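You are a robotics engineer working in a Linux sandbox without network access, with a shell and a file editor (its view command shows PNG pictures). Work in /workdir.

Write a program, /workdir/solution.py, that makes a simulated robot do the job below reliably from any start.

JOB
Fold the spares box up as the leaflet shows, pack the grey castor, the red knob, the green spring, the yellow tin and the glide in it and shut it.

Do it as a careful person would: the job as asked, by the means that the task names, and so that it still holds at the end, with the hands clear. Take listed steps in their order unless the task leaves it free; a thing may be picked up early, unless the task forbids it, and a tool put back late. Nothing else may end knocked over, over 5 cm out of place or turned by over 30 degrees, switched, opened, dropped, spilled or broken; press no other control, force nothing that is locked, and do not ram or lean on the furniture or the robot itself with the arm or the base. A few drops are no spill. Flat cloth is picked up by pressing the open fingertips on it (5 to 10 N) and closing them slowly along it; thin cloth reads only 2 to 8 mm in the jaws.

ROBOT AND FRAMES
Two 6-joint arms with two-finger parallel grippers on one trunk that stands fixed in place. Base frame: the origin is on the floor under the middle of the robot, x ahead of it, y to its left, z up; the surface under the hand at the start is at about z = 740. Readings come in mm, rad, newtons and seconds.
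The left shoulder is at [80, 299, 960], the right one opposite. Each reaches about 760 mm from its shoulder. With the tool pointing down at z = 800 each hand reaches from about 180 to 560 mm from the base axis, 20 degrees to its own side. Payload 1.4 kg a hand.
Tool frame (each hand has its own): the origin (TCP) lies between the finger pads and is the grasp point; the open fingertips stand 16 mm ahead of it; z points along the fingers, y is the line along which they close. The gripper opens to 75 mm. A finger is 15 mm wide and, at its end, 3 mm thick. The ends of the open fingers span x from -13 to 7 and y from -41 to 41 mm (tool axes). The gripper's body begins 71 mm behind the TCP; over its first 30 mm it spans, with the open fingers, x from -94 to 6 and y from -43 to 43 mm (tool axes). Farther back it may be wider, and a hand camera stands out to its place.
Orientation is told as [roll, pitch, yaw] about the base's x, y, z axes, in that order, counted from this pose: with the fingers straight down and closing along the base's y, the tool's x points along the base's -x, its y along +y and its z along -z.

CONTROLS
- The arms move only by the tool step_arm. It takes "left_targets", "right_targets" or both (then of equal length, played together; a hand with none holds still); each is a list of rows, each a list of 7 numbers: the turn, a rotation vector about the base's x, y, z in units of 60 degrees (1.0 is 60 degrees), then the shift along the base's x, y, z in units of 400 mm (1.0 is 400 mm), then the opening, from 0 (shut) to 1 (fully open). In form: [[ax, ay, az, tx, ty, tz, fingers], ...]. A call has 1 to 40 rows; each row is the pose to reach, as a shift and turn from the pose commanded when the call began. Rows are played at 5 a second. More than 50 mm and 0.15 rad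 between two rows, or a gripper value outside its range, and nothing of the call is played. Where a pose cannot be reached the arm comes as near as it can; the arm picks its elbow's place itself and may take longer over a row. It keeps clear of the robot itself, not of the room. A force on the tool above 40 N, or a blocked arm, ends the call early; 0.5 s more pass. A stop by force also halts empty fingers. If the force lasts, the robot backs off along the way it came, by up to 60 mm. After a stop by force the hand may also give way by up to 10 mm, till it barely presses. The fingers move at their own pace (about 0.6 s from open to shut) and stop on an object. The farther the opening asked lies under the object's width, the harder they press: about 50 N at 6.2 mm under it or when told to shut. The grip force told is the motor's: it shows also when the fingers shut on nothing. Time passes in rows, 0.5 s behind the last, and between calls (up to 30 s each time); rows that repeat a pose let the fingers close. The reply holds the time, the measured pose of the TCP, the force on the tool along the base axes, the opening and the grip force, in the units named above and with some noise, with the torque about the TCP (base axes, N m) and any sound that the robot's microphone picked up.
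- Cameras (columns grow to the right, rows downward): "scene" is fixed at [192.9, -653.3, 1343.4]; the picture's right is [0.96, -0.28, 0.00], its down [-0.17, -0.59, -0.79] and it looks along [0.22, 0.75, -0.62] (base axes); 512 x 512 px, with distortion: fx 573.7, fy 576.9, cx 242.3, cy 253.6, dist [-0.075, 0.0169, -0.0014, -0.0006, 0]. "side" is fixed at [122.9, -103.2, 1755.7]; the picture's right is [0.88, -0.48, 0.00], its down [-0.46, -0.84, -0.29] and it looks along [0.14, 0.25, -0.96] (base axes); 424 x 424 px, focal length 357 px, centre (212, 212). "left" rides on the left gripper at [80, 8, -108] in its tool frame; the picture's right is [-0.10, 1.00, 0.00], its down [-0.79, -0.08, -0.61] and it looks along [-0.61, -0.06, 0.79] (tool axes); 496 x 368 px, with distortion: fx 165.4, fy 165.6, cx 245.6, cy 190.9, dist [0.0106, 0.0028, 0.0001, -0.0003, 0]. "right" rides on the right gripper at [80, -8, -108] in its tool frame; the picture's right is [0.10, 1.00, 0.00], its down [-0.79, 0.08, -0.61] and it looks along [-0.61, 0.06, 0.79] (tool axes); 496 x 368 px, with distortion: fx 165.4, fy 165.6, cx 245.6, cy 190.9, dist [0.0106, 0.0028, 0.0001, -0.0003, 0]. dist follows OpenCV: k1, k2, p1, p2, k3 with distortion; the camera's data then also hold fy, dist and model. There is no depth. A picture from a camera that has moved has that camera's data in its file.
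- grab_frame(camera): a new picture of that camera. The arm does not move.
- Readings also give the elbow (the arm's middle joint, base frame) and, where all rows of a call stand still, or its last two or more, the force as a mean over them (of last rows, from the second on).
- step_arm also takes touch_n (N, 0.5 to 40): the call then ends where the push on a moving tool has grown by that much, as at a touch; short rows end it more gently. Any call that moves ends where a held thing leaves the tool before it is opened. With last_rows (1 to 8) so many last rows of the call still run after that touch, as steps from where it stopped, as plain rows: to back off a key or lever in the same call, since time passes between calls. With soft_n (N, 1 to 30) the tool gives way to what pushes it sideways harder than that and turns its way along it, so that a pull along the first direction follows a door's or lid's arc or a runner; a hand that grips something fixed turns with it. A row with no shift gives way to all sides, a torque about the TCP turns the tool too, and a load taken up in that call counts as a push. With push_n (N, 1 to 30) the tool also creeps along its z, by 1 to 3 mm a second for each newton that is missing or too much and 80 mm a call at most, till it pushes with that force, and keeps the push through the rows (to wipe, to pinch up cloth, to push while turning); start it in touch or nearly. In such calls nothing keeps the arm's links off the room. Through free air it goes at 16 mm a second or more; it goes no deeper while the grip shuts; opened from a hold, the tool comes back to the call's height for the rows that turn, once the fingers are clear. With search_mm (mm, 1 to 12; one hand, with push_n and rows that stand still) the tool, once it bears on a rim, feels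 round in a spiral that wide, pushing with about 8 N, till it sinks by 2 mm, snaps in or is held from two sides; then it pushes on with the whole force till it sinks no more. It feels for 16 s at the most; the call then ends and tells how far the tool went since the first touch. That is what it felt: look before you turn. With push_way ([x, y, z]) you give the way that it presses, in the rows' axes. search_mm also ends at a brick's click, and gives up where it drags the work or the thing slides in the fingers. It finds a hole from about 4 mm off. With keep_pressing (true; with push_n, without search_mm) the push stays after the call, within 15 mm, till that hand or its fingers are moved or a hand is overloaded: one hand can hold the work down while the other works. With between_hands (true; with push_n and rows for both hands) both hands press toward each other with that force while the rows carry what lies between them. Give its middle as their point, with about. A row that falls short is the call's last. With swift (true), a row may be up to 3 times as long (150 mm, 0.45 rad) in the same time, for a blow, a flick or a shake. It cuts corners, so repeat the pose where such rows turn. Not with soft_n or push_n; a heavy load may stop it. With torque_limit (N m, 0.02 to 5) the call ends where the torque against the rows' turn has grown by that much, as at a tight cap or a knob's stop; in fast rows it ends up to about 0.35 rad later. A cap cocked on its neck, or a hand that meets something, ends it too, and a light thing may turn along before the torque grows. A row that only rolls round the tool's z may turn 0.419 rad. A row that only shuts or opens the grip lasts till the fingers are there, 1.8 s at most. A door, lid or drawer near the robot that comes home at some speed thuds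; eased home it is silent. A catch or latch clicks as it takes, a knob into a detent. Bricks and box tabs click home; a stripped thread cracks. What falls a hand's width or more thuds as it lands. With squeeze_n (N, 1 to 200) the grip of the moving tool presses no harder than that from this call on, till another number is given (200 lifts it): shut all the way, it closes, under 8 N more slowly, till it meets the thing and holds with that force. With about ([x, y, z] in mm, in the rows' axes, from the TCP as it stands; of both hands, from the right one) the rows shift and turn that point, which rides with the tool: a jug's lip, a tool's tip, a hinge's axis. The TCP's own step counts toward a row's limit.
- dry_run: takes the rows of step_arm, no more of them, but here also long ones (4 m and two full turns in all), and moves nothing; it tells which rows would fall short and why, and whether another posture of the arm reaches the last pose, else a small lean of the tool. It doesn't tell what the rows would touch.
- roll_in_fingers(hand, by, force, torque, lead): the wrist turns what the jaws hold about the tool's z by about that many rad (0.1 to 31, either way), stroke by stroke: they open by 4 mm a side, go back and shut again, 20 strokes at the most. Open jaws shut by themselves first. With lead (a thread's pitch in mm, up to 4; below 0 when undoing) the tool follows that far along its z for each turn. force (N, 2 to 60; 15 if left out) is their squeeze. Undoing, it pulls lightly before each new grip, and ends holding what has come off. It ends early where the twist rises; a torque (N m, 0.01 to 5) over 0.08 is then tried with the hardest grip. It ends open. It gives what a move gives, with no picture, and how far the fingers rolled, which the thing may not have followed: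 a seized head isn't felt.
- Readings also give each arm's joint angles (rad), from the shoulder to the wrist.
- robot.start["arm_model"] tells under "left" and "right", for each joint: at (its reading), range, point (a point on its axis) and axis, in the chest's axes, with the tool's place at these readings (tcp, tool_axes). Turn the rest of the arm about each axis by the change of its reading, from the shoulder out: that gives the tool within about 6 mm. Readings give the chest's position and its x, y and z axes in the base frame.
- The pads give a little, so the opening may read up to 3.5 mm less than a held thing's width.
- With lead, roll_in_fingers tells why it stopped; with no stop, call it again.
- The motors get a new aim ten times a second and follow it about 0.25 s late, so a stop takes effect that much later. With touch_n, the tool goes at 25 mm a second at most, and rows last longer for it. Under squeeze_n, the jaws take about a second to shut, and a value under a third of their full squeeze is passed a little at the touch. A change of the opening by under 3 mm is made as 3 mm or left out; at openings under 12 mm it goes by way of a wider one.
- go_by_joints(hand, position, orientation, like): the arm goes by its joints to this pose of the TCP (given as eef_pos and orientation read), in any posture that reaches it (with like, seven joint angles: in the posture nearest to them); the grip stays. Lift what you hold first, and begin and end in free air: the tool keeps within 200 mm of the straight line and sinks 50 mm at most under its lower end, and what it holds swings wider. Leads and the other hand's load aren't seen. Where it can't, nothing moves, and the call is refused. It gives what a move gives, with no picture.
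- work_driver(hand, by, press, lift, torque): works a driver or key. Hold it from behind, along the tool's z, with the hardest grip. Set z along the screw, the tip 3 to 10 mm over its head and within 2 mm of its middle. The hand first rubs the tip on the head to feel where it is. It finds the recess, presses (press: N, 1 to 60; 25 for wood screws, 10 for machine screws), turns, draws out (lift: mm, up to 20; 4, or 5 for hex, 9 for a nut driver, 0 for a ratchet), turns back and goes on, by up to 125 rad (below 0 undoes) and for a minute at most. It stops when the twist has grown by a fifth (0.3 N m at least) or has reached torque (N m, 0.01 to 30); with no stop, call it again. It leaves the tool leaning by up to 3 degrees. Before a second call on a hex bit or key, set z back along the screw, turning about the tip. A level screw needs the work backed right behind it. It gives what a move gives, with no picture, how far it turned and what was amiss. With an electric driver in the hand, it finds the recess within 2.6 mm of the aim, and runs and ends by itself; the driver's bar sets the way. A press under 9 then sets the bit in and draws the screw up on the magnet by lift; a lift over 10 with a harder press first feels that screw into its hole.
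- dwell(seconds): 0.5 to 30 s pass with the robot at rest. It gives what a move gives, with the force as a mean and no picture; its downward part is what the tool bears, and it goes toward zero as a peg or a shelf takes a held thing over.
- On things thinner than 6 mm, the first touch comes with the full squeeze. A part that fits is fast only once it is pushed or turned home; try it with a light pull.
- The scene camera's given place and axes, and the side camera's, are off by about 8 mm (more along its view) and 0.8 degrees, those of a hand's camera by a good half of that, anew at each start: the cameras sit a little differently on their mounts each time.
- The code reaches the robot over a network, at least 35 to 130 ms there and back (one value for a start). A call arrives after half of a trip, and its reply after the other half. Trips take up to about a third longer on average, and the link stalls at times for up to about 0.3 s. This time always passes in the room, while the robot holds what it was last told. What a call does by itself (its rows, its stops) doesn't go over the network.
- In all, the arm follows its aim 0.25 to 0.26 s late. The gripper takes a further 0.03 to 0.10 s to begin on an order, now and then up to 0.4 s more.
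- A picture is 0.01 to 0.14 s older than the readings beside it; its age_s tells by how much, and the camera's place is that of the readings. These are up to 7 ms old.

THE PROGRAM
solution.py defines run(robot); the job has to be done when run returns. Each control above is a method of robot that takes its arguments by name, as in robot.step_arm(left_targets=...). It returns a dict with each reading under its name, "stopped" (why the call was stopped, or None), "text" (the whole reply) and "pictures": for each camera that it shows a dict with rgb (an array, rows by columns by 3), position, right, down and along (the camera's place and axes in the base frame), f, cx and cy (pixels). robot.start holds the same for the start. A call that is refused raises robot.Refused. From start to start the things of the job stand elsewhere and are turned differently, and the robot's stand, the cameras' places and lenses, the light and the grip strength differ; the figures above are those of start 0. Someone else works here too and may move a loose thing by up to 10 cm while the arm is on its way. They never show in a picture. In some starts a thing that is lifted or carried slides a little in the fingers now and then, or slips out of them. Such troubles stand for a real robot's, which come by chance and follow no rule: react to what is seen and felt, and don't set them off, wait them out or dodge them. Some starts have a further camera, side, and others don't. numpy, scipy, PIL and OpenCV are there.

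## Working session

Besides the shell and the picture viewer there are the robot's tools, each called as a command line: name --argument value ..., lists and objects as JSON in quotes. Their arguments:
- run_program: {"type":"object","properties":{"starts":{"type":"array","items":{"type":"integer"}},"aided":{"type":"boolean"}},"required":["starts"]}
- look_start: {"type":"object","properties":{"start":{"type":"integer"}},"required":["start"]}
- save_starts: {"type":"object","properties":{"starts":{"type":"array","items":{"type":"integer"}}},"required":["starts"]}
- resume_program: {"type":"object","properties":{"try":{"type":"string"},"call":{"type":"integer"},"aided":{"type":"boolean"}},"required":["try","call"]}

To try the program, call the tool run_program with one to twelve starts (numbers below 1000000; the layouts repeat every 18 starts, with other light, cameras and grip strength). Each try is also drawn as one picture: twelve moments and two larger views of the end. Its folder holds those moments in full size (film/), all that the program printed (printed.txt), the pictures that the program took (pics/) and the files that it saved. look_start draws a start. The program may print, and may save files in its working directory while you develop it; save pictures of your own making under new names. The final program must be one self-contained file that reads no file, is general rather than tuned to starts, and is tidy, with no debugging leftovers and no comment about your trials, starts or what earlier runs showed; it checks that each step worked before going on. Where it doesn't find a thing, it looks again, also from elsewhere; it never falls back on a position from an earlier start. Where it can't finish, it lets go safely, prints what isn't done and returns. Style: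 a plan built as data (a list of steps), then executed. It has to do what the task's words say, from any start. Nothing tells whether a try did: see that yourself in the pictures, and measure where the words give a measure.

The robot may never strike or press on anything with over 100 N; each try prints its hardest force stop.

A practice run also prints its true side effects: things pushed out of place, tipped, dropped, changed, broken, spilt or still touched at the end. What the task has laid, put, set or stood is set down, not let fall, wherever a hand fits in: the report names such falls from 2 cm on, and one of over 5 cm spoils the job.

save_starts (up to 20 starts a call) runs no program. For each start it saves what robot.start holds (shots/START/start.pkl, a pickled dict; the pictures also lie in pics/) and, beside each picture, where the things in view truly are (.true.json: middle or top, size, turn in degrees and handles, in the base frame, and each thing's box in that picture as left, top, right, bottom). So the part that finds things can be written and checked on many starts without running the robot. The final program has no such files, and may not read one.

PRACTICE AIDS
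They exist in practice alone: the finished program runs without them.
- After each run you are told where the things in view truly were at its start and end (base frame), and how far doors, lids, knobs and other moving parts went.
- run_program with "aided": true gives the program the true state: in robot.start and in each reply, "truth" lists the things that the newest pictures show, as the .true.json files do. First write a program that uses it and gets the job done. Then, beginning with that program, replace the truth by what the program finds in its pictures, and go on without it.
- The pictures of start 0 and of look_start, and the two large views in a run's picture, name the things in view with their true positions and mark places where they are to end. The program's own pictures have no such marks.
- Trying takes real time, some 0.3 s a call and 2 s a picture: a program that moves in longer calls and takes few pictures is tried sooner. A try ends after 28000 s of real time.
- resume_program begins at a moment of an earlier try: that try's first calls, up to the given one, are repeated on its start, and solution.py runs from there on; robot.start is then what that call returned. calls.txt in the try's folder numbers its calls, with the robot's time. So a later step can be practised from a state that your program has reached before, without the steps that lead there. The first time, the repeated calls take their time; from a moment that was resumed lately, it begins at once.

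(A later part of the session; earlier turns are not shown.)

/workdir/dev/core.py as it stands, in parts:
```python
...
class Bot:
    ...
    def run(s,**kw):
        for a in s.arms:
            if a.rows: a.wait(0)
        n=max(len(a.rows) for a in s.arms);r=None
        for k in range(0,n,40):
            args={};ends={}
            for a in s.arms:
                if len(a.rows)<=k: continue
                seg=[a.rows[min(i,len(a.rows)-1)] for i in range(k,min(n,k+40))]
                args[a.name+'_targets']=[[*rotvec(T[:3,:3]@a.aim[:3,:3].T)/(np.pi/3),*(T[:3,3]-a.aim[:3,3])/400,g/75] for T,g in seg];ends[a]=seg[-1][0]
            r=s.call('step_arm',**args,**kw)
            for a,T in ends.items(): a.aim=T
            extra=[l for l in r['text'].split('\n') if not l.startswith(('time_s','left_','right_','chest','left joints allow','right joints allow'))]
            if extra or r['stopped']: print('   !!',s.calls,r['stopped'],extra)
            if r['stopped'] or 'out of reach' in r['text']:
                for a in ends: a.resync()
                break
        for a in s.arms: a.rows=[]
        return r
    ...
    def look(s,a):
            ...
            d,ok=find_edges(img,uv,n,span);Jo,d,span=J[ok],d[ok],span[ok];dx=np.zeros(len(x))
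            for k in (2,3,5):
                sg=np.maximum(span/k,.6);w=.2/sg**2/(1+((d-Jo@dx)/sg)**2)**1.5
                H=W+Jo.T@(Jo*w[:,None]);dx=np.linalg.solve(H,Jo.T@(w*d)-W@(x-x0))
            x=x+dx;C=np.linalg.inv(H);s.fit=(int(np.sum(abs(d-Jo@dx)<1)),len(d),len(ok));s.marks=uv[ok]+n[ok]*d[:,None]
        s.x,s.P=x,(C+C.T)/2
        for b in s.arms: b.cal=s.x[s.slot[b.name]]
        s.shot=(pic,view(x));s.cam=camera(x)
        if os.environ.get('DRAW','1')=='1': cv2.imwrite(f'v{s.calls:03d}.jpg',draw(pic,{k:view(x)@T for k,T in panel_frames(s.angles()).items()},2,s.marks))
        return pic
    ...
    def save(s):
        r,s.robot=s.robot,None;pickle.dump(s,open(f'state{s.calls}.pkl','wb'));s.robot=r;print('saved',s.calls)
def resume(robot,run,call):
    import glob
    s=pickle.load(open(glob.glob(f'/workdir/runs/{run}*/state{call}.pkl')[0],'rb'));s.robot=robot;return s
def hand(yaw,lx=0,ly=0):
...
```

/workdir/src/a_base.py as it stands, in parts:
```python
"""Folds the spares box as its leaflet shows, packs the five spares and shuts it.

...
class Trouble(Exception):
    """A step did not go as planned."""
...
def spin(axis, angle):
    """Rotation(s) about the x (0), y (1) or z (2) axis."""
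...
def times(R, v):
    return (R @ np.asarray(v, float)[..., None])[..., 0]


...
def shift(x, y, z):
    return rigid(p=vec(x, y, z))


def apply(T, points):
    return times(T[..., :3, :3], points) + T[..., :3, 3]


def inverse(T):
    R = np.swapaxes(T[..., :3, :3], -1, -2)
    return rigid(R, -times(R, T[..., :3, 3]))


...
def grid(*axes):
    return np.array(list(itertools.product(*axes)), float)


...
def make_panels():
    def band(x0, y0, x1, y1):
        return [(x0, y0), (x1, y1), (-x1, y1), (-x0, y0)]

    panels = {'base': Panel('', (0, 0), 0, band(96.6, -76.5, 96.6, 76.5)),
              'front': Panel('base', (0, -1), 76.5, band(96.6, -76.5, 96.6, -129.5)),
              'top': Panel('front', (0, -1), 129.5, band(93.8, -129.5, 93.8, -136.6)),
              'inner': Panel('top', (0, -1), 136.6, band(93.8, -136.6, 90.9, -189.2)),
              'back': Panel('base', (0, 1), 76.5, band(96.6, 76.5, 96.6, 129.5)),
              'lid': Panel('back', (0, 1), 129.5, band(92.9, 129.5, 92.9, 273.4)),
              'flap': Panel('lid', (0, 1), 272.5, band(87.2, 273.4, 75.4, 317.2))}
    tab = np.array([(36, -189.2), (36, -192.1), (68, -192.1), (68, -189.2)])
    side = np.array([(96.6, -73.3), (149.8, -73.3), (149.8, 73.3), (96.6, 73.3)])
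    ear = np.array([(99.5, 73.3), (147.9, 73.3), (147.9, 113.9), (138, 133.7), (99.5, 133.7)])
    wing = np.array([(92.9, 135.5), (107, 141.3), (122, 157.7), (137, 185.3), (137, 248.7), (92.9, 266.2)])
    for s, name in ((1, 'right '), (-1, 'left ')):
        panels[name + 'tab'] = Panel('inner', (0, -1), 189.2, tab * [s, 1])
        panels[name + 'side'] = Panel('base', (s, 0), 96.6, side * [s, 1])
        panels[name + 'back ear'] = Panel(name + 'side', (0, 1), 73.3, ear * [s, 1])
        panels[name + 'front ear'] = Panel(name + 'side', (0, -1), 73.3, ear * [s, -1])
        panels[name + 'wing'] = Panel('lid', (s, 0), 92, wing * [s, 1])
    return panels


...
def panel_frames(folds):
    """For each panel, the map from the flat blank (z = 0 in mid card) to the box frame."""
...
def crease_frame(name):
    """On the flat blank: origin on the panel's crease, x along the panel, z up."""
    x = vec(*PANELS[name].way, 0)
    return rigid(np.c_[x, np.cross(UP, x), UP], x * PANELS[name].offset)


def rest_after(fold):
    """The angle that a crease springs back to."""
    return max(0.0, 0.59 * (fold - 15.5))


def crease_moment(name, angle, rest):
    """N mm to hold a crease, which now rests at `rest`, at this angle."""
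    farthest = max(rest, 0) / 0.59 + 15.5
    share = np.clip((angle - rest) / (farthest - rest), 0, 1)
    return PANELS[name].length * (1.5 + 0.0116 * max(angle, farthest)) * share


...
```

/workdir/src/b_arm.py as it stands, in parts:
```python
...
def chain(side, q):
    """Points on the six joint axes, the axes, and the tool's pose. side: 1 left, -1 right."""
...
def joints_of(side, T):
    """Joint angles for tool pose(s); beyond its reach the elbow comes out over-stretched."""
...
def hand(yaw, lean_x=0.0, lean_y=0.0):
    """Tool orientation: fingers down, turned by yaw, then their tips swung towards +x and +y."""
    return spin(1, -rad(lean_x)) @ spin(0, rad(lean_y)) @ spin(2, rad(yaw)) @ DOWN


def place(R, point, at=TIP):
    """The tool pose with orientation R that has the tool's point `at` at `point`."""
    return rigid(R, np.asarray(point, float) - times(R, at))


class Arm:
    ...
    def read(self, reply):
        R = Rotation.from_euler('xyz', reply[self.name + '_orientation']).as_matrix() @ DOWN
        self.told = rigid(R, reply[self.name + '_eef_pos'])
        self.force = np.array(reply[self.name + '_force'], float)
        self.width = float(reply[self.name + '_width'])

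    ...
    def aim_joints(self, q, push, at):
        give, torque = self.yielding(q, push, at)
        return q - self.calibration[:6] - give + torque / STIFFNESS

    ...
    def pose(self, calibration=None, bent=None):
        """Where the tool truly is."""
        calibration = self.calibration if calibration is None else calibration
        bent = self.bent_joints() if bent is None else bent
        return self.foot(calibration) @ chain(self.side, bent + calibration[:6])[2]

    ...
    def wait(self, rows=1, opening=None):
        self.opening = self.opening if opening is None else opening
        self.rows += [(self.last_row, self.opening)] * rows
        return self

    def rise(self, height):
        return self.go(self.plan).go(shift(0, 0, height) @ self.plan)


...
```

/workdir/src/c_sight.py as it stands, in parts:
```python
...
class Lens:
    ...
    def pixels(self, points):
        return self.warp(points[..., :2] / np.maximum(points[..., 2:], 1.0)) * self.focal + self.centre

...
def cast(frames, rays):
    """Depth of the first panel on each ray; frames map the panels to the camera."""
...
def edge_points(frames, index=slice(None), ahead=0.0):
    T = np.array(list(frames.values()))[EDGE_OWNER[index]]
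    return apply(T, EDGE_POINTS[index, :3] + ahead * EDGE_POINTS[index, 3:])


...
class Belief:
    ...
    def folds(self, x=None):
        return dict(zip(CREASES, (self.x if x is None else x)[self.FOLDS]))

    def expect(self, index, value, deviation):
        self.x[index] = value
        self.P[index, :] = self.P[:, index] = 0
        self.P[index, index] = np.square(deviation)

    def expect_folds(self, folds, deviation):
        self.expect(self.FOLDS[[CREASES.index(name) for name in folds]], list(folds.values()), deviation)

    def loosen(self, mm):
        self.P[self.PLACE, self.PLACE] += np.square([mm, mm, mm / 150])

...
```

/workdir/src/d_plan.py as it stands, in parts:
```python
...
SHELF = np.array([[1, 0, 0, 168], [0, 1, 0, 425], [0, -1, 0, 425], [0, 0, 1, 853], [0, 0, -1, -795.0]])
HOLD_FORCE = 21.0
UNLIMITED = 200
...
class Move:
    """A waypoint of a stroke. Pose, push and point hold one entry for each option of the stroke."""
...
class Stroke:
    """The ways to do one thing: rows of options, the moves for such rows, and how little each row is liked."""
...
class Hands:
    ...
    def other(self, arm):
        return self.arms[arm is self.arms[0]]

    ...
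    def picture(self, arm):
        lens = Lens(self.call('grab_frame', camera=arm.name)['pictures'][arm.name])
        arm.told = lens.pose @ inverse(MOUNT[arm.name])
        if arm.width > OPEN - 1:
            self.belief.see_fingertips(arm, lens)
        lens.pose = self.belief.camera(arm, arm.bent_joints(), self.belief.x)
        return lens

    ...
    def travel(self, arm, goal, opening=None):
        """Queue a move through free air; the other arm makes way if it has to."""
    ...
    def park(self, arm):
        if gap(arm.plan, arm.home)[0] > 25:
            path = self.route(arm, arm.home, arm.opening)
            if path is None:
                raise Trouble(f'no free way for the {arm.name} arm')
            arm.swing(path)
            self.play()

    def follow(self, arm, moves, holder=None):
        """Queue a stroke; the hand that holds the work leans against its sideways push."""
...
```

```bash
cd /workdir; cat > src/f_fold.py <<'E'
from d_plan import *
# ---------------------------------------------------------------- folding

SHUT = np.vstack([FINGER, FINGER * [1, -1, 1, 1]])
FLAT = panel_frames({})


def stands_out(R, direction, depth=12):
    """How far the last `depth` mm of the shut fingers stand out from their tip in this direction."""
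    near = SHUT[SHUT[:, 2] > TIP[2] - depth]
    way = times(np.swapaxes(R, -1, -2), direction)
    return np.max(way @ (near[:, :3] - TIP).T + near[:, 3], -1)


def free_edge(name):
    """The middle and half the length of a panel's free edge, along its crease."""
    corners = apply(inverse(crease_frame(name)), vec(*PANELS[name].corners.T, 0))
    ends = corners[corners[:, 0] > PANELS[name].width - 0.5, 1]
    return ends.mean(), np.ptp(ends) / 2


def outward(angle):
    """Direction of a panel that is folded by this angle, and the normal of its outer face."""
    c, s = np.cos(rad(angle)), np.sin(rad(angle))
    return vec(c, 0, s), vec(s, 0, -c)


def overhang(R):
    """By how many degrees the fingers lean over an edge that they push towards -x."""
    return np.degrees(np.arctan((stands_out(R, [-1, 0, 0], 25) - stands_out(R, [-1, 0, 0], 5)) / 21))


class Folder(Hands):
    """The strokes that fold the card."""

    def hinge(self, name):
        return self.belief.box() @ FLAT[name] @ crease_frame(name)

    def holding(self, xs, ys, best):
        """Shut fingers press the card on the table at one of these places, if they can near `best`."""
        def moves(options):
            x, y, yaw, lean_x, lean_y = options.T
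            R, box = hand(yaw, lean_x, lean_y), self.belief.box()
            low = 2 * HALF + stands_out(R, -UP)
            over = [Move(box @ place(R, vec(x, y, low + z)), step=20, touches=tuple(PANELS) * (z < 9)) for z in (70, 6, 0)]
            return over[:2] + [replace(over[2], force=-6 * UP, step=3), replace(over[2], force=-HOLD_FORCE * UP)]

        def cost(options, work):
            return np.hypot(*(options[:, :2] - best(work)).T) / 80 + np.hypot(*options[:, 3:].T) / 80

        return Stroke(grid(xs, ys, range(-135, 181, 45), (-20, 0, 20), (-28, 0, 28)), moves, cost)

    def begin(self, stroke, hold=None, arms=None):
        """Choose a stroke, take hold, look from its first pose; returns the arm, its moves and the holder."""
        cost, choice = self.choose(stroke, hold, arms)
        if choice is None:
            raise Trouble('no room for the hands')
        arm, option, held = choice
        holder = self.other(arm) if hold else None
        if holder:
            self.travel(holder, hold.moves(held)[0].pose, 0)
            self.play()
            self.follow(holder, hold.moves(held)[1:])
            self.play()
        else:
            self.park(self.other(arm))
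        first = stroke.moves(option)[0]
        self.travel(arm, first.pose, first.opening).wait(1)
        self.play()
        self.look(arm)
        return arm, stroke.moves(option), holder

    def end(self, holder):
        if holder:
            holder.rise(65)
            self.play()
        self.belief.loosen(2)

    def cracking(self, name):
        """One open finger pins the card beside a crease; the other grips the flap's edge and tips it up."""
        width, (middle, half) = PANELS[name].width, free_edge(name)
        span = OPEN - 5

        def moves(options):
            along, flip, lean = options.T
            F = self.hinge(name)

            def move(tilt, opening, height=0, down=0, inward=0, lift=0, **more):
                at = vec(np.where(lean * flip < 0, 5, -7) * (lean != 0), -flip * opening / 2, TIP[2])
                R = spin(1, -rad(tilt)) @ spin(0, rad(lean)) @ hand(-90 * flip)
                return Move(F @ place(R, vec(width - span, along, HALF + height), at), opening,
                            F[:3, :3] @ [-inward, 0, -down], F[:3, 1] * -lift * opening, at,
                            touches=tuple(PANELS), **more)

            firm = np.minimum(1, np.arange(1, 9) / 4)
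            return [move(-3, OPEN, 50), move(-3, OPEN, 6, step=10), move(-3, OPEN, 0, 8, lift=-3, step=3),
                    move(-3, OPEN, 0, 28, lift=-3), move(-3, span, 0, 28, 3, -3, grip=9, pause=4),
                    *[move(tilt, span, 0, 28 - 2 * k, 3 + 5 * k, 4 * k, grip=14)
                      for tilt, k in zip(np.linspace(1, 27, 8), firm)],
                    move(27, OPEN, 0, 24, pause=1), move(0, OPEN), move(0, OPEN, 60)]

        def cost(options):
            return abs(options[:, 0] - middle) / 100 + abs(options[:, 2]) / 20

        places = (-22, 0, 22, -80, 80) if name == 'inner' else middle + np.linspace(-1, 1, 7) * (half - 12)
        return Stroke(grid(places, (-1, 1), range(-24, 25, 8)), moves, cost)

    def crack(self, name):
        arm, moves, _ = self.begin(self.cracking(name))
        self.follow(arm, moves[:4])
        self.play()
        self.follow(arm, moves[4:-3])
        self.play(squeeze_n=16)
        self.follow(arm, moves[-3:])
        self.play(squeeze_n=UNLIMITED)
        self.end(None)

    def pushing(self, root, name, folds, R, along, yields, overlap=11.0):
        """The shut fingers bear on a panel's edge or outer face while the crease `yields` gives way."""
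        F, frames = self.hinge(root), panel_frames(self.belief.folds() | folds)
        to_root = inverse(frames[PANELS[root].parent] @ crease_frame(root))
        panel, crease = (to_root @ frames[n] @ crease_frame(n) for n in (name, yields))
        angle = np.degrees(np.arctan2(panel[2, 0], panel[0, 0]))
        angle += 360 * (angle < -90)
        edge = apply(panel, [PANELS[name].width, 0, -HALF])
        way, normal = outward(np.maximum(angle, 90 + np.degrees(np.arcsin(R[..., 0, 2]))))
        tip = edge - min(overlap, edge[2]) * way + stands_out(R, -normal)[..., None] * normal + vec(0, along, 0)
        lever = edge - overlap * outward(angle)[0] * (angle > 75) - crease[:3, 3]
        slope = np.degrees(np.arctan2(lever[2], lever[0]))
        radial, across = outward(slope)
        need = crease_moment(yields, folds[yields] + 3, self.belief.folds()[yields]) / np.linalg.norm(lever)
        slant = np.clip(np.maximum(90 + overhang(R), angle) - slope % 360 - 20, 0, 68)
        force = -need * (across + np.tan(rad(slant))[..., None] * radial)
        return Move(F @ place(R, tip), 0, times(F[:3, :3], force), folds=folds, touches=(name,), step=12)

    def folding_over(self, name, angle):
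        """A raised flap is pushed over until it nearly lies on its neighbour, so that it springs back upright."""
        middle, half = free_edge(name)

        def moves(options):
            along, R = options.T[0], hand(*options.T[1:])
            rest, away = max(self.belief.folds()[name], 6), self.hinge(name)[:3, 0]
            arc = [self.pushing(name, name, {name: a}, R, along, name) for a in np.linspace(rest, angle, 13)]
            back = [replace(self.pushing(name, name, {name: a}, R, along, name), step=30,
                            force=arc[-1].force * 0 + max(a - 90, 0) / 80 * -6 * outward(a)[1] @ self.hinge(name)[:3, :3].T)
                    for a in (150, 125, 100, 85)]

            def off(move, by, **more):
                return replace(move, pose=shift(*by) @ move.pose, force=np.zeros(3), **more)

            return [off(arc[0], 9 * away + 65 * UP), off(arc[0], 9 * away + 8 * UP, step=20), off(arc[0], 9 * away, step=4),
                    replace(arc[0], step=3), *arc[1:-1], replace(arc[-1], pause=2), *back,
                    off(back[-1], 8 * away + 45 * UP)]

        def cost(options):
            over = np.maximum(overhang(hand(*options.T[1:])) + 5, 0)
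            return abs(options[:, 0] - middle) / 150 + (over / 18) ** 2 + np.hypot(*options[:, 2:].T) / 80

        options = grid(middle + np.linspace(-1, 1, 5) * (half - 12), range(-90, 91, 30), (-24, -12, 0, 12), (-20, 0, 20))
        return Stroke(options[overhang(hand(*options.T[1:])) < 24], moves, cost)

    def holding_for(self, name):
        """Where to hold the card while this flap is folded over."""
        def beside(work):
            return apply(crease_frame(name), [-90, work[0], 0])[:2]

        if name.endswith('side'):
            return self.holding(np.array([-55, -25, 5]) * PANELS[name].way[0], (-62, -30, 0, 30, 62), beside)
        if name == 'flap':
            return self.holding((-60, -30, 0, 30, 60), (160, 175, 190), beside)
        return self.holding(np.array([-60, -30, 0]) * PANELS[name].way[0], (142, 170, 200, 230, 260), beside)

    def fold_over(self, name, angle):
        arm, moves, holder = self.begin(self.folding_over(name, angle), self.holding_for(name))
        self.follow(arm, moves[:-5], holder)
        self.play()
        self.note('over', arm)
        self.follow(arm, moves[-5:], holder)
        self.play()
        self.end(holder)
        self.belief.expect_folds({name: rest_after(angle)}, 6)

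    def turning_ear(self, name, angle):
        """The ear is pinched from above and rolled round its upright crease, nearly on to the side wall."""
        s, t = PANELS[PANELS[name].parent].way[0], PANELS[name].way[1]

        def moves(options):
            radius, flip, lean = options.T
            box, rest = self.belief.box(), self.belief.folds()[name]

            def move(a, opening=3, height=0, load=0.0, **more):
                yaw = rad(90 * t + s * t * a)
                R = spin(2, yaw + np.pi * (flip < 0)) @ hand(0, lean)
                point = vec(96.6 * s + radius * np.cos(yaw), 73.3 * t + radius * np.sin(yaw), 33 + height)
                force = load / 2 / 40 * s * t * vec(-np.sin(yaw), np.cos(yaw), 0)
                return Move(box @ place(R, point), opening, box[:3, :3] @ force, load / 2 * s * t * UP, folds={name: a},
                            touches=(name, PANELS[name].parent), grip=3 * (opening == 3), **more)

            return [move(rest, 30, 50), move(rest, 30, step=12), move(rest, pause=2),
                    *[move(a, load=crease_moment(name, a, rest)) for a in np.linspace(rest, angle, 9)[1:]],
                    move(angle, load=crease_moment(name, angle, rest), pause=1),
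                    move(125, load=60), move(90), move(90, 22, pause=2), move(90, 22, 50)]

        def cost(options):
            return abs(options[:, 0] - 44) / 30 + (options[:, 1] < 0) * 0.3 + abs(options[:, 2]) / 20

        return Stroke(grid((38, 44), (-1, 1), (-16, -8, 0, 8, 16)), moves, cost)

    def turn_ear(self, name, angle):
        hold = self.holding((-50, 0, 50), (-165, -105, -40, 0, 40, 105, 165), lambda work: (0, 0))
        arm, moves, holder = self.begin(self.turning_ear(name, angle), hold)
        self.follow(arm, moves[:-4])
        self.play()
        self.note('turned', arm)
        self.follow(arm, moves[-4:])
        self.play()
        self.end(holder)
        self.belief.expect_folds({name: rest_after(angle)}, 8)
E
cat > dev/harness.py <<'E'
import sys; sys.path.insert(0,'/workdir/src')
import pickle,glob,time,os
from f_fold import *
np.set_printoptions(precision=1,suppress=True,linewidth=160)
def draw(lens,frames,scale=2):
    im=cv2.resize(np.clip(lens.image[...,::-1],0,255).astype('u1'),None,fx=scale,fy=scale,interpolation=cv2.INTER_CUBIC)
    P=edge_points(frames);P=P[P[:,2]>20];P=P[cast(frames,P/P[:,2:])>P[:,2]-1]
    for u in lens.pixels(P): cv2.circle(im,tuple(np.clip(np.round((u+.5)*scale-.5),-9999,9999).astype(int)),1,(255,0,0),-1)
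    return im
SHORT=lambda k:k[11:].replace('left ','L').replace('right ','R').replace(' wall','').replace('lid ','').replace('front ear','fe').replace('back ear','be')
class DevMixin:
    calls=0;truth={};verbose=True
    def log(s,*a):
        print(s.calls,*a)
    def call(s,control,**kw):
        r=getattr(s.robot,control)(**kw);s.calls+=1
        if 'truth' in r and control=='grab_frame': s.truth=dict(s.truth,**{t['name']:t for t in r['truth']})
        if control!='grab_frame':
            extra=[l for l in r['text'].split('\n') if l and not l.startswith(('time_s','left_','right_','chest','left joints allow','right joints allow'))]
            if extra or r['stopped']: s.log('!!',r['stopped'],extra)
            s.now=r['time_s']
        return r
    def look(s,arm):
        lens=super().look(arm);V=inverse(lens.pose)@s.belief.box()
        cv2.imwrite(f'v{s.calls:03d}.jpg',draw(lens,{k:V@T for k,T in panel_frames(s.belief.folds()).items()}))
        return lens
    def choose(s,*a,**k):
        t=time.time();c,ch=super().choose(*a,**k)
        if s.verbose: s.log('choose',round(c,2),ch and (ch[0].name,ch[1],ch[2]),f'{time.time()-t:.1f}s')
        return c,ch
    def true(s,*cams):
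        s.truth={}
        for c in cams or ('scene',): s.call('grab_frame',camera=c)
        T=s.truth;b=T.get('spares box',{})
        return ' '.join(map(str,[*b.get('centre',[]),b.get('yaw'),b.get('tilt'),*[f"{SHORT(k)}={t['now']:.0f}" for k,t in sorted(T.items()) if k.startswith('spares') and 'now' in t and abs(t['now'])>=.8]]))
    def believed(s):
        x=s.belief.x;return f'{x[0]:.1f} {x[1]:.1f} {np.degrees(x[2]):.1f} '+' '.join(f"{SHORT('spares box '+k)}={v:.0f}" for k,v in s.belief.folds().items() if abs(v)>.8)
    def note(s,what,arm):
        B=s.belief.box();s.log(what,apply(inverse(B)@arm.pose(),arm.at),'plan',apply(inverse(B)@arm.plan,arm.at),'w',arm.width,'F',B[:3,:3].T@arm.force,s.true(arm.name,'scene'))
    def save(s):
        d={k:v for k,v in s.__dict__.items() if k!='robot'};pickle.dump(d,open(f'state{s.calls}.pkl','wb'));s.log('saved t',getattr(s,'now',0))
    @classmethod
    def resume(cls,robot,run,call):
        s=cls.__new__(cls);s.__dict__=pickle.load(open(glob.glob(f'/workdir/runs/{run}*/state{call}.pkl')[0],'rb'));s.robot=robot;return s
    def boot(s):
        b=[t for t in s.robot.start['truth'] if t['name']=='spares box'][0]
        s.belief.expect([0,1,2],[*b['centre'][:2],rad(b['yaw'])],[3,3,.01]);c=s.belief.x[:2].copy()
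        for dx,dy,z,yaw,lx,ly in [(-30,170,880,0,0,0),(-80,190,840,-50,0,-15),(-60,200,820,10,20,0)]:
            for a in s.arms: a.go(place(hand(yaw*a.side,lx,ly*a.side),[c[0]+dx,c[1]+dy*a.side,z]),step=40).wait(2)
            s.play()
            for a in s.arms: s.look(a)
        for a in s.arms: a.go(a.home,step=40)
        s.play()
class Dev(DevMixin,Folder): pass
class Fake:
    """offline robot: goes where it is told"""
    class Refused(Exception): pass
    def __init__(s):
        s.start={}
        for n,side in (('left',1),('right',-1)):
            s.start.update({n+'_orientation':[0,0,0],n+'_eef_pos':[300,320*side,946],n+'_force':[0,0,0],n+'_width':75})
class OfflineMixin:
    rows=0
    def play(s,**k):
        s.rows+=max(len(a.rows) for a in s.arms)+2.5
        for a in s.arms:
            a.rows=[];a.aim=a.last_row;a.width=a.opening;a.told=chain(a.side,a.aim_joints(a.q,a.push*0,a.at))[2]
        return ''
    def look(s,arm): s.rows+=10
    def note(s,*a): pass
E
cat > tmp/off1.py <<'E'
import sys; sys.path.insert(0,'/workdir/dev')
from harness import *
class O(OfflineMixin,Dev): pass
J=O(Fake());J.belief.x[:3]=[float(sys.argv[1]),float(sys.argv[2]),rad(float(sys.argv[3]))]
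t=time.time()
def flap(n,a):
    print(n);J.crack(n);J.belief.expect_folds({n:13},3);J.fold_over(n,a)
for n in ('left side','right side'): flap(n,170)
for n in ('left front ear','right front ear','left back ear','right back ear'): print(n);J.turn_ear(n,162)
J.belief.expect_folds({'front':90,'top':90,'inner':90},1)
for n in ('left wing','right wing','flap'): flap(n,175)
print(J.rows/5,time.time()-t)
E
python3 tmp/off1.py 380 -38 2
```

```text
left side
0 choose 0.06 ('left', array([ 0., -1.,  0.]), None) 0.2s
0 choose 4.89 ('right', array([ 61.3,  90. ,  12. , -20. ]), array([ -5., -62., -45., -20., -28.])) 1.8s
right side
0 choose 0.45 ('right', array([-20.4,   1. ,   0. ]), None) 0.1s
0 choose 1.63 ('right', array([-30.6, -60. ,   0. ,  20. ]), array([-25., -30., -90.,  20.,   0.])) 1.9s
left front ear
0 choose 1.34 ('right', array([44.,  1.,  0.]), array([  0.,  40.,   0.,   0., -28.])) 0.8s
right front ear
0 choose 1.08 ('right', array([44., -1.,  0.]), array([   0.,    0., -135.,   20.,  -28.])) 0.8s
left back ear
0 choose 3.07 ('right', array([44.,  1.,  0.]), array([ 50., 165.,  90., -20., -28.])) 0.8s
right back ear
0 choose 1.25 ('left', array([44., -1.,  0.]), array([  0., -40., -45.,   0.,  28.])) 1.0s
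left wing
0 choose 0.54 ('left', array([-217.,   -1.,    0.]), None) 0.1s
0 choose 3.21 ('right', array([-197.3,  -90. ,    0. ,  -20. ]), array([  0., 200.,  90., -20., -28.])) 1.6s
right wing
0 choose 0.0 ('left', array([217.,   1.,   0.]), None) 0.2s
0 choose 1.04 ('left', array([226.8, -30. ,   0. ,   0. ]), array([  0., 230., 135.,  20.,  28.])) 1.0s
flap
0 choose 0.01 ('left', array([0., 1., 0.]), None) 0.1s
0 choose 0.88 ('left', array([  0., -30.,   0.,   0.]), array([  0., 175.,   0.,   0.,  28.])) 1.1s
353.8 14.97787880897522
```

```bash
cd /workdir; cat > solution.py <<'E'
import sys; sys.path.insert(0,'/workdir/dev')
from harness import *
def run(robot):
    J=Dev(robot);J.boot();J.log(J.believed(),'|',J.true());J.save()
    for n in ('right side','left side'):
        J.crack(n);J.belief.expect_folds({n:12},4);J.log('cracked',J.true('left','right','scene'));J.save()
        J.fold_over(n,170);J.log('folded',J.true('left','right','scene'));J.save()
E
```

```text
(no output)
```

run_program --starts '[4]' --aided true

```text
start 4: the program crashed; ended at 18 s after 14 calls; force stops 1, the hardest at 40 N; side effects: none; picture: runs/020_start4/film.png
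truly, at the start (base frame, mm): spares box middle [380.0, -38.0, 741.0], turned 2.0 degrees; grey castor middle [300.0, -300.0, 760.0], turned -85.0 degrees; spares box inside top [380.0, -37.0, 743.0], turned 2.0 degrees; red knob middle [263.0, -222.0, 756.0], turned -17.0 degrees; green spring middle [606.0, -134.0, 753.0], turned 162.0 degrees; yellow tin middle [490.0, 369.0, 751.0], turned 37.0 degrees; glide middle [667.0, 225.0, 760.0], turned 63.0 degrees; spares box wall top middle [386.0, -171.0, 741.0], turned to -0.0 degrees (shut 90.0, open 0.0); spares box front wall middle [384.0, -142.0, 741.0], turned to -0.0 degrees (shut 90.0, open 0.0); spares box inner wall middle [387.0, -201.0, 741.0], turned to -0.0 degrees (shut 90.0, open 0.0); spares box left front ear middle [262.0, -146.0, 741.0], turned to -0.0 degrees (shut 90.0, open 0.0); grey castor wheels middle [277.0, -302.0, 760.0], turned to -0.0 degrees (shut 0.0, open 360.0); spares box right front ear middle [507.0, -136.0, 741.0], turned to -0.0 degrees (shut 90.0, open 0.0); spares box left side middle [257.0, -43.0, 741.0], turned to 0.0 degrees (shut 90.0, open 0.0); spares box left lid wing middle [260.0, 162.0, 741.0], turned to 0.0 degrees (shut 90.0, open 0.0); spares box lid middle [373.0, 163.0, 741.0], turned to 0.0 degrees (shut 90.0, open 0.0)
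truly, at the end (base frame, mm): spares box middle [380.0, -38.0, 741.0], turned 2.0 degrees; grey castor middle [300.0, -300.0, 760.0], turned -85.0 degrees; spares box inside top [380.0, -37.0, 743.0], turned 2.0 degrees; red knob middle [263.0, -222.0, 756.0], turned -17.0 degrees; green spring middle [606.0, -134.0, 753.0], turned 162.0 degrees; yellow tin middle [490.0, 369.0, 751.0], turned 37.0 degrees; glide middle [667.0, 225.0, 760.0], turned 63.0 degrees; spares box right side middle [504.0, -34.0, 741.0], turned to 0.0 degrees (shut 90.0, open 0.0); spares box right back ear middle [499.0, 69.0, 741.0], turned to 0.0 degrees (shut 90.0, open 0.0); spares box right front ear middle [507.0, -136.0, 741.0], turned to -0.0 degrees (shut 90.0, open 0.0); spares box back wall middle [376.0, 65.0, 741.0], turned to -0.0 degrees (shut 90.0, open 0.0); spares box front wall middle [384.0, -142.0, 741.0], turned to -0.0 degrees (shut 90.0, open 0.0); spares box wall top middle [386.0, -171.0, 741.0], turned to -0.0 degrees (shut 90.0, open 0.0); spares box inner wall middle [387.0, -201.0, 741.0], turned to -0.0 degrees (shut 90.0, open 0.0); spares box right lid wing middle [485.0, 170.0, 741.0], turned to 0.0 degrees (shut 90.0, open 0.0); spares box lid flap middle [369.0, 256.0, 741.0], turned to 0.0 degrees (shut 90.0, open 0.0)
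truly, parts that move: spares box wall top turns from 90 (shut) to 0 (open) degrees: -0 at the start, -0 to -0 on the way, -0 at the end; spares box front wall turns from 90 (shut) to 0 (open) degrees: -0 at the start, -0 to -0 on the way, -0 at the end; spares box inner wall turns from 90 (shut) to 0 (open) degrees: -0 at the start, -0 to -0 on the way, -0 at the end; spares box left front ear turns from 90 (shut) to 0 (open) degrees: -0 at the start, -0 to -0 on the way, -0 at the end; grey castor wheels turns from 0 (shut) to 360 (open) degrees: -0 at the start, -0 to -0 on the way, -0 at the end; spares box right front ear turns from 90 (shut) to 0 (open) degrees: -0 at the start, -0 to -0 on the way, -0 at the end; spares box left side turns from 90 (shut) to 0 (open) degrees: 0 at the start, 0 to 0 on the way, 0 at the end; spares box left lid wing turns from 90 (shut) to 0 (open) degrees: 0 at the start, 0 to 0 on the way, 0 at the end
11 381.0 -37.4 2.0  | 380.0 -38.0 741.0 2.0 0
11 saved t 11.2
11 choose 0.26 ('right', array([0., 1., 0.]), None) 0.1s
14 !! stopped in row 8 (right hand): the force on the tool passed its limit at 40 N (the readings are from after the stop); the commanded pose is now the measured one ['stops so far: 1, the hardest at 40 N', 'stopped in row 8 (right hand): the force on the tool passed its limit at 40 N (the readings are from after the stop); the commanded pose is now the measured one']
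Traceback (most recent call last):
  File "solution.py", line 6, in run
    J.crack(n);J.belief.expect_folds({n:12},4);J.log('cracked',J.true('left','right','scene'));J.save()
    ~~~~~~~^^^
  File "/workdir/src/f_fold.py", line 111, in crack
    self.play()
    ~~~~~~~~~^^
  File "/workdir/src/d_plan.py", line 90, in play
    raise Trouble(f'a move was cut short: {reply["stopped"] or "out of reach"}')
a_base.Trouble: a move was cut short: stopped in row 8 (right hand): the force on the tool passed its limit at 40 N (the readings are from after the stop); the commanded pose is now the measured one
```

```bash
cd /workdir; cat runs/020_start4/calls.txt | tail -5 | cut -c1-300; cat > solution.py <<'E'
import sys; sys.path.insert(0,'/workdir/dev')
from harness import *
def run(robot):
    J=Dev.resume(robot,'020',11)
    arm,moves,_=J.begin(J.cracking('right side'))
    J.follow(arm,moves[:2]);J.play()
    B=J.belief.box()
    def show(f): J.log(f,apply(inverse(B)@arm.pose(),arm.at),arm.force,'aim-told',arm.aim[:3,3]-arm.told[:3,3],1000*(joints_of(arm.side,arm.aim)-joints_of(arm.side,arm.told)))
    show(0)
    for f in (4,8,12,16,20,24,28):
        J.follow(arm,[replace(moves[2],force=-f*UP,pause=2)]);J.play();show(f)
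E
```

```text
10 11.2 s step_arm
11 11.3 s grab_frame
12 15.7 s step_arm
13 15.8 s grab_frame
14 18.2 s step_arm
```

resume_program --try "020_start4" --call 11 --aided true

```text
start 4: the program crashed; ended at 27 s after 10 calls; force stops 0; side effects: none; picture: runs/021_start4/film.png
truly, at the start (base frame, mm): spares box middle [380.0, -38.0, 741.0], turned 2.0 degrees; grey castor middle [300.0, -300.0, 760.0], turned -85.0 degrees; spares box inside top [380.0, -37.0, 743.0], turned 2.0 degrees; red knob middle [263.0, -222.0, 756.0], turned -17.0 degrees; green spring middle [606.0, -134.0, 753.0], turned 162.0 degrees; yellow tin middle [490.0, 369.0, 751.0], turned 37.0 degrees; glide middle [667.0, 225.0, 760.0], turned 63.0 degrees; spares box wall top middle [386.0, -171.0, 741.0], turned to -0.0 degrees (shut 90.0, open 0.0); spares box front wall middle [384.0, -142.0, 741.0], turned to -0.0 degrees (shut 90.0, open 0.0); spares box inner wall middle [387.0, -201.0, 741.0], turned to -0.0 degrees (shut 90.0, open 0.0); spares box left front ear middle [262.0, -146.0, 741.0], turned to -0.0 degrees (shut 90.0, open 0.0); grey castor wheels middle [277.0, -302.0, 760.0], turned to -0.0 degrees (shut 0.0, open 360.0); spares box right front ear middle [507.0, -136.0, 741.0], turned to -0.0 degrees (shut 90.0, open 0.0); spares box left side middle [257.0, -43.0, 741.0], turned to 0.0 degrees (shut 90.0, open 0.0); spares box left lid wing middle [260.0, 162.0, 741.0], turned to 0.0 degrees (shut 90.0, open 0.0); spares box lid middle [373.0, 163.0, 741.0], turned to 0.0 degrees (shut 90.0, open 0.0)
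truly, at the end (base frame, mm): spares box middle [380.0, -38.0, 741.0], turned 2.0 degrees; grey castor middle [300.0, -300.0, 760.0], turned -85.0 degrees; spares box inside top [380.0, -37.0, 743.0], turned 2.0 degrees; red knob middle [263.0, -222.0, 756.0], turned -17.0 degrees; green spring middle [606.0, -134.0, 753.0], turned 162.0 degrees; yellow tin middle [490.0, 369.0, 751.0], turned 37.0 degrees; glide middle [667.0, 225.0, 760.0], turned 63.0 degrees; spares box right side middle [504.0, -34.0, 741.0], turned to 0.0 degrees (shut 90.0, open 0.0); spares box right back ear middle [499.0, 69.0, 741.0], turned to 0.0 degrees (shut 90.0, open 0.0); spares box right front ear middle [507.0, -136.0, 741.0], turned to -0.0 degrees (shut 90.0, open 0.0); spares box back wall middle [376.0, 65.0, 741.0], turned to -0.0 degrees (shut 90.0, open 0.0); spares box front wall middle [384.0, -142.0, 741.0], turned to -0.0 degrees (shut 90.0, open 0.0); spares box wall top middle [386.0, -171.0, 741.0], turned to -0.0 degrees (shut 90.0, open 0.0); spares box inner wall middle [387.0, -201.0, 741.0], turned to -0.0 degrees (shut 90.0, open 0.0); spares box right lid wing middle [485.0, 170.0, 741.0], turned to 0.0 degrees (shut 90.0, open 0.0); spares box lid flap middle [369.0, 256.0, 741.0], turned to 0.0 degrees (shut 90.0, open 0.0)
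truly, parts that move: spares box wall top turns from 90 (shut) to 0 (open) degrees: -0 at the start, -0 to -0 on the way, -0 at the end; spares box front wall turns from 90 (shut) to 0 (open) degrees: -0 at the start, -0 to -0 on the way, -0 at the end; spares box inner wall turns from 90 (shut) to 0 (open) degrees: -0 at the start, -0 to -0 on the way, -0 at the end; spares box left front ear turns from 90 (shut) to 0 (open) degrees: -0 at the start, -0 to -0 on the way, -0 at the end; grey castor wheels turns from 0 (shut) to 360 (open) degrees: -0 at the start, -0 to -0 on the way, -0 at the end; spares box right front ear turns from 90 (shut) to 0 (open) degrees: -0 at the start, -0 to -0 on the way, -0 at the end; spares box left side turns from 90 (shut) to 0 (open) degrees: 0 at the start, 0 to 0 on the way, 0 at the end; spares box left lid wing turns from 90 (shut) to 0 (open) degrees: 0 at the start, 0 to 0 on the way, 0 at the end
11 choose 0.26 ('right', array([0., 1., 0.]), None) 0.1s
14 0 [79.8  1.  10.1] [0.5 0.2 1.4] aim-told [-3.2 -0.7 -7.4] [  0.1   9.2  12.5 -10.2  -4.   -3.5]
15 4 [77.7 -0.   6.4] [1.7 0.2 8.2] aim-told [-11.2  -6.  -27. ] [ 0.5 56.  -0.4  2.   4.1 -1.6]
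16 8 [77.8 -0.3  6.8] [-1.3  0.1 11.7] aim-told [-17.8 -11.8 -42.8] [ 0.3 81.8 13.3 -5.7 16.1  2.6]
17 12 [77.6  0.2  7.9] [-3.2 -1.2 16.6] aim-told [-24.9 -18.3 -58.7] [  0.2 102.5  38.6 -23.8  32.    3.2]
18 16 [77.5  0.3  8.3] [-4.5 -2.8 21.1] aim-told [-32.4 -24.8 -73.7] [ -0.3 128.8  51.  -31.3  44.9   3.2]
19 20 [76.9  0.4  9. ] [-5.7 -3.3 25.7] aim-told [-40.  -31.7 -88.6] [ -0.7 161.2  52.2 -31.5  59.9   5.7]
20 24 [73.9 -2.4  4.5] [-5.8 -2.2 28.3] aim-told [-46.  -35.7 -97.4] [  2.1 172.3  72.7 -50.7  73.8   6.5]
21 !! stopped in row 3 (right hand): the arm was blocked (hand on something outside); the commanded pose is now the measured one ['stops so far: 1', 'stopped in row 3 (right hand): the arm was blocked (hand on something outside); the commanded pose is now the measured one']
Traceback (most recent call last):
  File "solution.py", line 11, in run
    J.follow(arm,[replace(moves[2],force=-f*UP,pause=2)]);J.play();show(f)
                                                          ~~~~~~^^
  File "/workdir/src/d_plan.py", line 90, in play
    raise Trouble(f'a move was cut short: {reply["stopped"] or "out of reach"}')
a_base.Trouble: a move was cut short: stopped in row 3 (right hand): the arm was blocked (hand on something outside); the commanded pose is now the measured one
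```

```bash
cd /workdir; cat > dev/exp2.py <<'E'
from harness import *
class X(Dev):
    def prising(self,name,P=13):
        width,(middle,half)=PANELS[name].width,free_edge(name)
        def moves(options):
            along,flip,lean=options.T;F=self.hinge(name)
            at=vec(np.where(lean*flip<0,5,-7)*(lean!=0),flip*OPEN/2,TIP[2])
            def move(a,out=0,height=0,inward=0,up=0,**more):
                R=spin(1,rad(4-min(a,20)/4))@spin(0,rad(lean))@hand(-90*flip)
                p=vec(width*np.cos(rad(a))+out,along,width*np.sin(rad(a))-HALF+height)
                return Move(F@place(R,p,at),OPEN,F[:3,:3]@[-inward,0,up],at=at,folds={name:a},touches=(name,PANELS[name].parent),**more)
            def arc(a,P):
                M=crease_moment(name,a+3,0);return move(a,inward=P,up=(M/width-P*np.sin(rad(a)))/np.cos(rad(a)),step=4)
            return [move(0,6,50),move(0,6,5,step=10),move(0,6,0,up=-3,step=3),move(0,0,0,5,-3,step=3),move(0,0,0,P,-2,pause=1),
                    *[arc(a,p) for a,p in ((0,P),(5,P),(10,P),(15,P),(22,P),(30,P-2),(40,P-4),(50,P-6))],move(30,inward=3),move(20,8,10),move(20,8,50)]
        cost=lambda o:abs(o[:,0]-middle)/100+abs(o[:,2])/20
        return Stroke(grid(middle+np.linspace(-1,1,7)*(half-12),(-1,1),range(-24,25,8)),moves,cost)
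    def prise(self,name,detail=False):
        arm,moves,holder=self.begin(self.prising(name),self.holding_for(name))
        self.note('hold',holder)
        for part in ((moves[:3],moves[3:5],moves[5:9],moves[9:-3]) if detail else (moves[:-3],)):
            self.follow(arm,part,holder);self.play();self.note('prise',arm)
        self.follow(arm,moves[-3:],holder);self.play();self.note('hold',holder);self.end(holder)
E
sed -i 's/^HOLD_FORCE = 21.0/HOLD_FORCE = 18.0/' src/d_plan.py
cat > solution.py <<'E'
import sys; sys.path.insert(0,'/workdir/dev')
from exp2 import *
def run(robot):
    J=X.resume(robot,'020',11)
    for n in ('right side','right wing','flap','left side'):
        try: J.prise(n,n=='right side')
        except Trouble as e: print(e);break
        J.log(n,J.true('left','right','scene'));J.belief.expect_folds({n:15},8);J.save()
E
```

```text
(no output)
```

resume_program --try "020_start4" --call 11 --aided true

```text
start 4: the program ran to its end; ended at 124 s after 76 calls; force stops 0; side effects: none; picture: runs/022_start4/film.png
truly, at the start (base frame, mm): spares box middle [380.0, -38.0, 741.0], turned 2.0 degrees; grey castor middle [300.0, -300.0, 760.0], turned -85.0 degrees; spares box inside top [380.0, -37.0, 743.0], turned 2.0 degrees; red knob middle [263.0, -222.0, 756.0], turned -17.0 degrees; green spring middle [606.0, -134.0, 753.0], turned 162.0 degrees; yellow tin middle [490.0, 369.0, 751.0], turned 37.0 degrees; glide middle [667.0, 225.0, 760.0], turned 63.0 degrees; spares box wall top middle [386.0, -171.0, 741.0], turned to -0.0 degrees (shut 90.0, open 0.0); spares box front wall middle [384.0, -142.0, 741.0], turned to -0.0 degrees (shut 90.0, open 0.0); spares box inner wall middle [387.0,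 -201.0, 741.0], turned to -0.0 degrees (shut 90.0, open 0.0); spares box left front ear middle [262.0, -146.0, 741.0], turned to -0.0 degrees (shut 90.0, open 0.0); grey castor wheels middle [277.0, -302.0, 760.0], turned to -0.0 degrees (shut 0.0, open 360.0); spares box right front ear middle [507.0, -136.0, 741.0], turned to -0.0 degrees (shut 90.0, open 0.0); spares box left side middle [257.0, -43.0, 741.0], turned to 0.0 degrees (shut 90.0, open 0.0); spares box left lid wing middle [260.0, 162.0, 741.0], turned to 0.0 degrees (shut 90.0, open 0.0); spares box lid middle [373.0, 163.0, 741.0], turned to 0.0 degrees (shut 90.0, open 0.0)
truly, at the end (base frame, mm): spares box middle [392.0, -25.0, 742.0], turned -3.0 degrees; grey castor middle [300.0, -300.0, 760.0], turned -85.0 degrees; spares box inside top [392.0, -23.0, 743.0], turned -3.0 degrees; red knob middle [263.0, -222.0, 756.0], turned -17.0 degrees; green spring middle [606.0, -134.0, 753.0], turned 162.0 degrees; yellow tin middle [490.0, 369.0, 751.0], turned 37.0 degrees; glide middle [667.0, 225.0, 760.0], turned 63.0 degrees; spares box left side middle [269.0, -18.0, 743.0], turned to 3.4 degrees (shut 90.0, open 0.0); spares box front wall middle [387.0, -128.0, 742.0], turned to 0.7 degrees (shut 90.0, open 0.0); spares box wall top middle [385.0, -158.0, 742.0], turned to -0.0 degrees (shut 90.0, open 0.0); spares box left front ear middle [264.0, -121.0, 743.0], turned to 0.0 degrees (shut 90.0, open 0.0); spares box inner wall middle [383.0, -187.0, 743.0], turned to -0.0 degrees (shut 90.0, open 0.0); spares box right front ear middle [509.0, -133.0, 742.0], turned to 0.6 degrees (shut 90.0, open 0.0); spares box left back ear middle [274.0, 84.0, 743.0], turned to 0.0 degrees (shut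 90.0, open 0.0); spares box right side middle [515.0, -31.0, 742.0], turned to 1.2 degrees (shut 90.0, open 0.0); spares box back wall middle [397.0, 78.0, 742.0], turned to -0.0 degrees (shut 90.0, open 0.0)
truly, parts that move: spares box wall top turns from 90 (shut) to 0 (open) degrees: -0 at the start, -0 to -0 on the way, -0 at the end; spares box front wall turns from 90 (shut) to 0 (open) degrees: -0 at the start, -0 to 0.7 on the way, 0.7 at the end; spares box inner wall turns from 90 (shut) to 0 (open) degrees: -0 at the start, -0 to -0 on the way, -0 at the end; spares box left front ear turns from 90 (shut) to 0 (open) degrees: -0 at the start, -0 to -0 on the way, 0 at the end; grey castor wheels turns from 0 (shut) to 360 (open) degrees: -0 at the start, -0 to -0 on the way, -0 at the end; spares box right front ear turns from 90 (shut) to 0 (open) degrees: -0 at the start, -0 to 0.6 on the way, 0.6 at the end; spares box left side turns from 90 (shut) to 0 (open) degrees: 0 at the start, 0 to 3.4 on the way, 3.4 at the end; spares box left lid wing turns from 90 (shut) to 0 (open) degrees: 0 at the start, 0 to 0.2 on the way, 0.2 at the end
11 choose 0.68 ('right', array([0., 1., 0.]), array([   5.,    0., -135.,   20.,    0.])) 1.4s
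17 hold [5.3 1.7 9.6] plan [ 4.2 -0.2  5.4] w 0.0 F [-2.5  0.3 22.1] 380.0 -38.0 741.0 2.0 0
20 prise [153.3   0.8   2.2] plan [155.8   0.    0. ] w 75.0 F [-0.8 -0.4  5.8] 381.0 -38.0 741.0 2.0 0
23 prise [150.4   1.6   3.7] plan [149.8   0.    0. ] w 75.0 F [ 5.  -4.3  7.8] 381.0 -38.0 741.0 2.0 0
26 prise [150.1   1.5   7.1] plan [148.    0.   13.8] w 75.0 F [13.9  0.3 -0.7] 381.0 -38.0 741.0 2.0 0 Rside=4
29 prise [99.1  2.  24.2] plan [130.8   0.   40.8] w 75.0 F [ 5.5  2.7 -1.6] 381.0 -38.0 741.0 2.0 0 Rside=1
32 hold [5.4 1.5 9.9] plan [ 4.2 -0.2  5.4] w 0.0 F [-1.5  0.2 21.4] 381.0 -38.0 741.0 2.0 0 Rside=1
36 right side 381.0 -38.0 741.0 2.0 0 Rside=1
36 saved t 38.2
36 choose 0.69 ('left', array([217.,  -1.,   0.]), array([  0., 200., 135.,  20.,  28.])) 0.5s
44 hold [  0.2 198.    7.6] plan [  0.3 200.4   4.6] w 0.0 F [-7.6 -7.7 26. ] 381.0 -38.0 742.0 2.0 0 Rside=1
47 prise [ 79.5 220.3  14.2] plan [120.9 217.   34.5] w 75.0 F [-1.7  0.4 -1.7] 385.0 -35.0 742.0 2.0 0 Rwing=2 Rside=1
50 hold [  4.5 201.1   8.3] plan [  0.3 200.4   4.6] w 0.0 F [-5.  -6.7 24.2] 385.0 -35.0 742.0 2.0 0 Rwing=2 Rside=1
54 right wing 385.0 -35.0 742.0 2.0 0 Rwing=2 Rside=1
54 saved t 73.3
54 choose 0.46 ('left', array([0., 1., 0.]), array([  0., 175., -45.,   0.,  28.])) 0.4s
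61 hold [ -6.5 170.7  10.5] plan [ -2.7 172.1   6.5] w 0.0 F [-0.5 -6.8 22.3] 385.0 -35.0 742.0 2.0 0 Rwing=2 Rside=1
64 prise [  8.  278.   41.9] plan [  0.  301.2  34.2] w 75.0 F [ 1.7  0.3 -1.4] 385.0 -35.0 742.0 2.0 0 flap=7 Rwing=2 Rside=1
67 hold [ -7.  171.2  10.5] plan [ -2.7 172.1   6.5] w 0.0 F [ 0.7 -4.9 22.6] 385.0 -35.0 742.0 2.0 0 flap=7 Rwing=2 Rside=1
71 flap 385.0 -33.0 742.0 2.0 0 flap=7 Rwing=2 Rside=1
71 saved t 100.4
71 choose 1.4 ('left', array([ 0., -1.,  0.]), array([ 25., -62., -90., -20.,  28.])) 1.5s
77 hold [ 20.  -65.1  11.4] plan [ 19.7 -63.9   7.5] w 0.0 F [ 1.5 -2.6 18.8] 385.0 -33.0 741.0 2.0 0 Rside=1
80 prise [-98.8  -4.1  46.3] plan [-130.8    0.    40.8] w 75.0 F [ 0.2 -0.  -0.6] 392.0 -25.0 742.0 -3.0 0 Lside=3 Rside=1
83 hold [ 21.1 -60.6  11.7] plan [ 19.7 -63.9   7.5] w 0.0 F [ 1.3 -3.2 17.5] 392.0 -25.0 742.0 -3.0 0 Lside=3 Rside=1
87 left side 392.0 -25.0 742.0 -3.0 0 Lside=3 Rside=1
87 saved t 123.5
```

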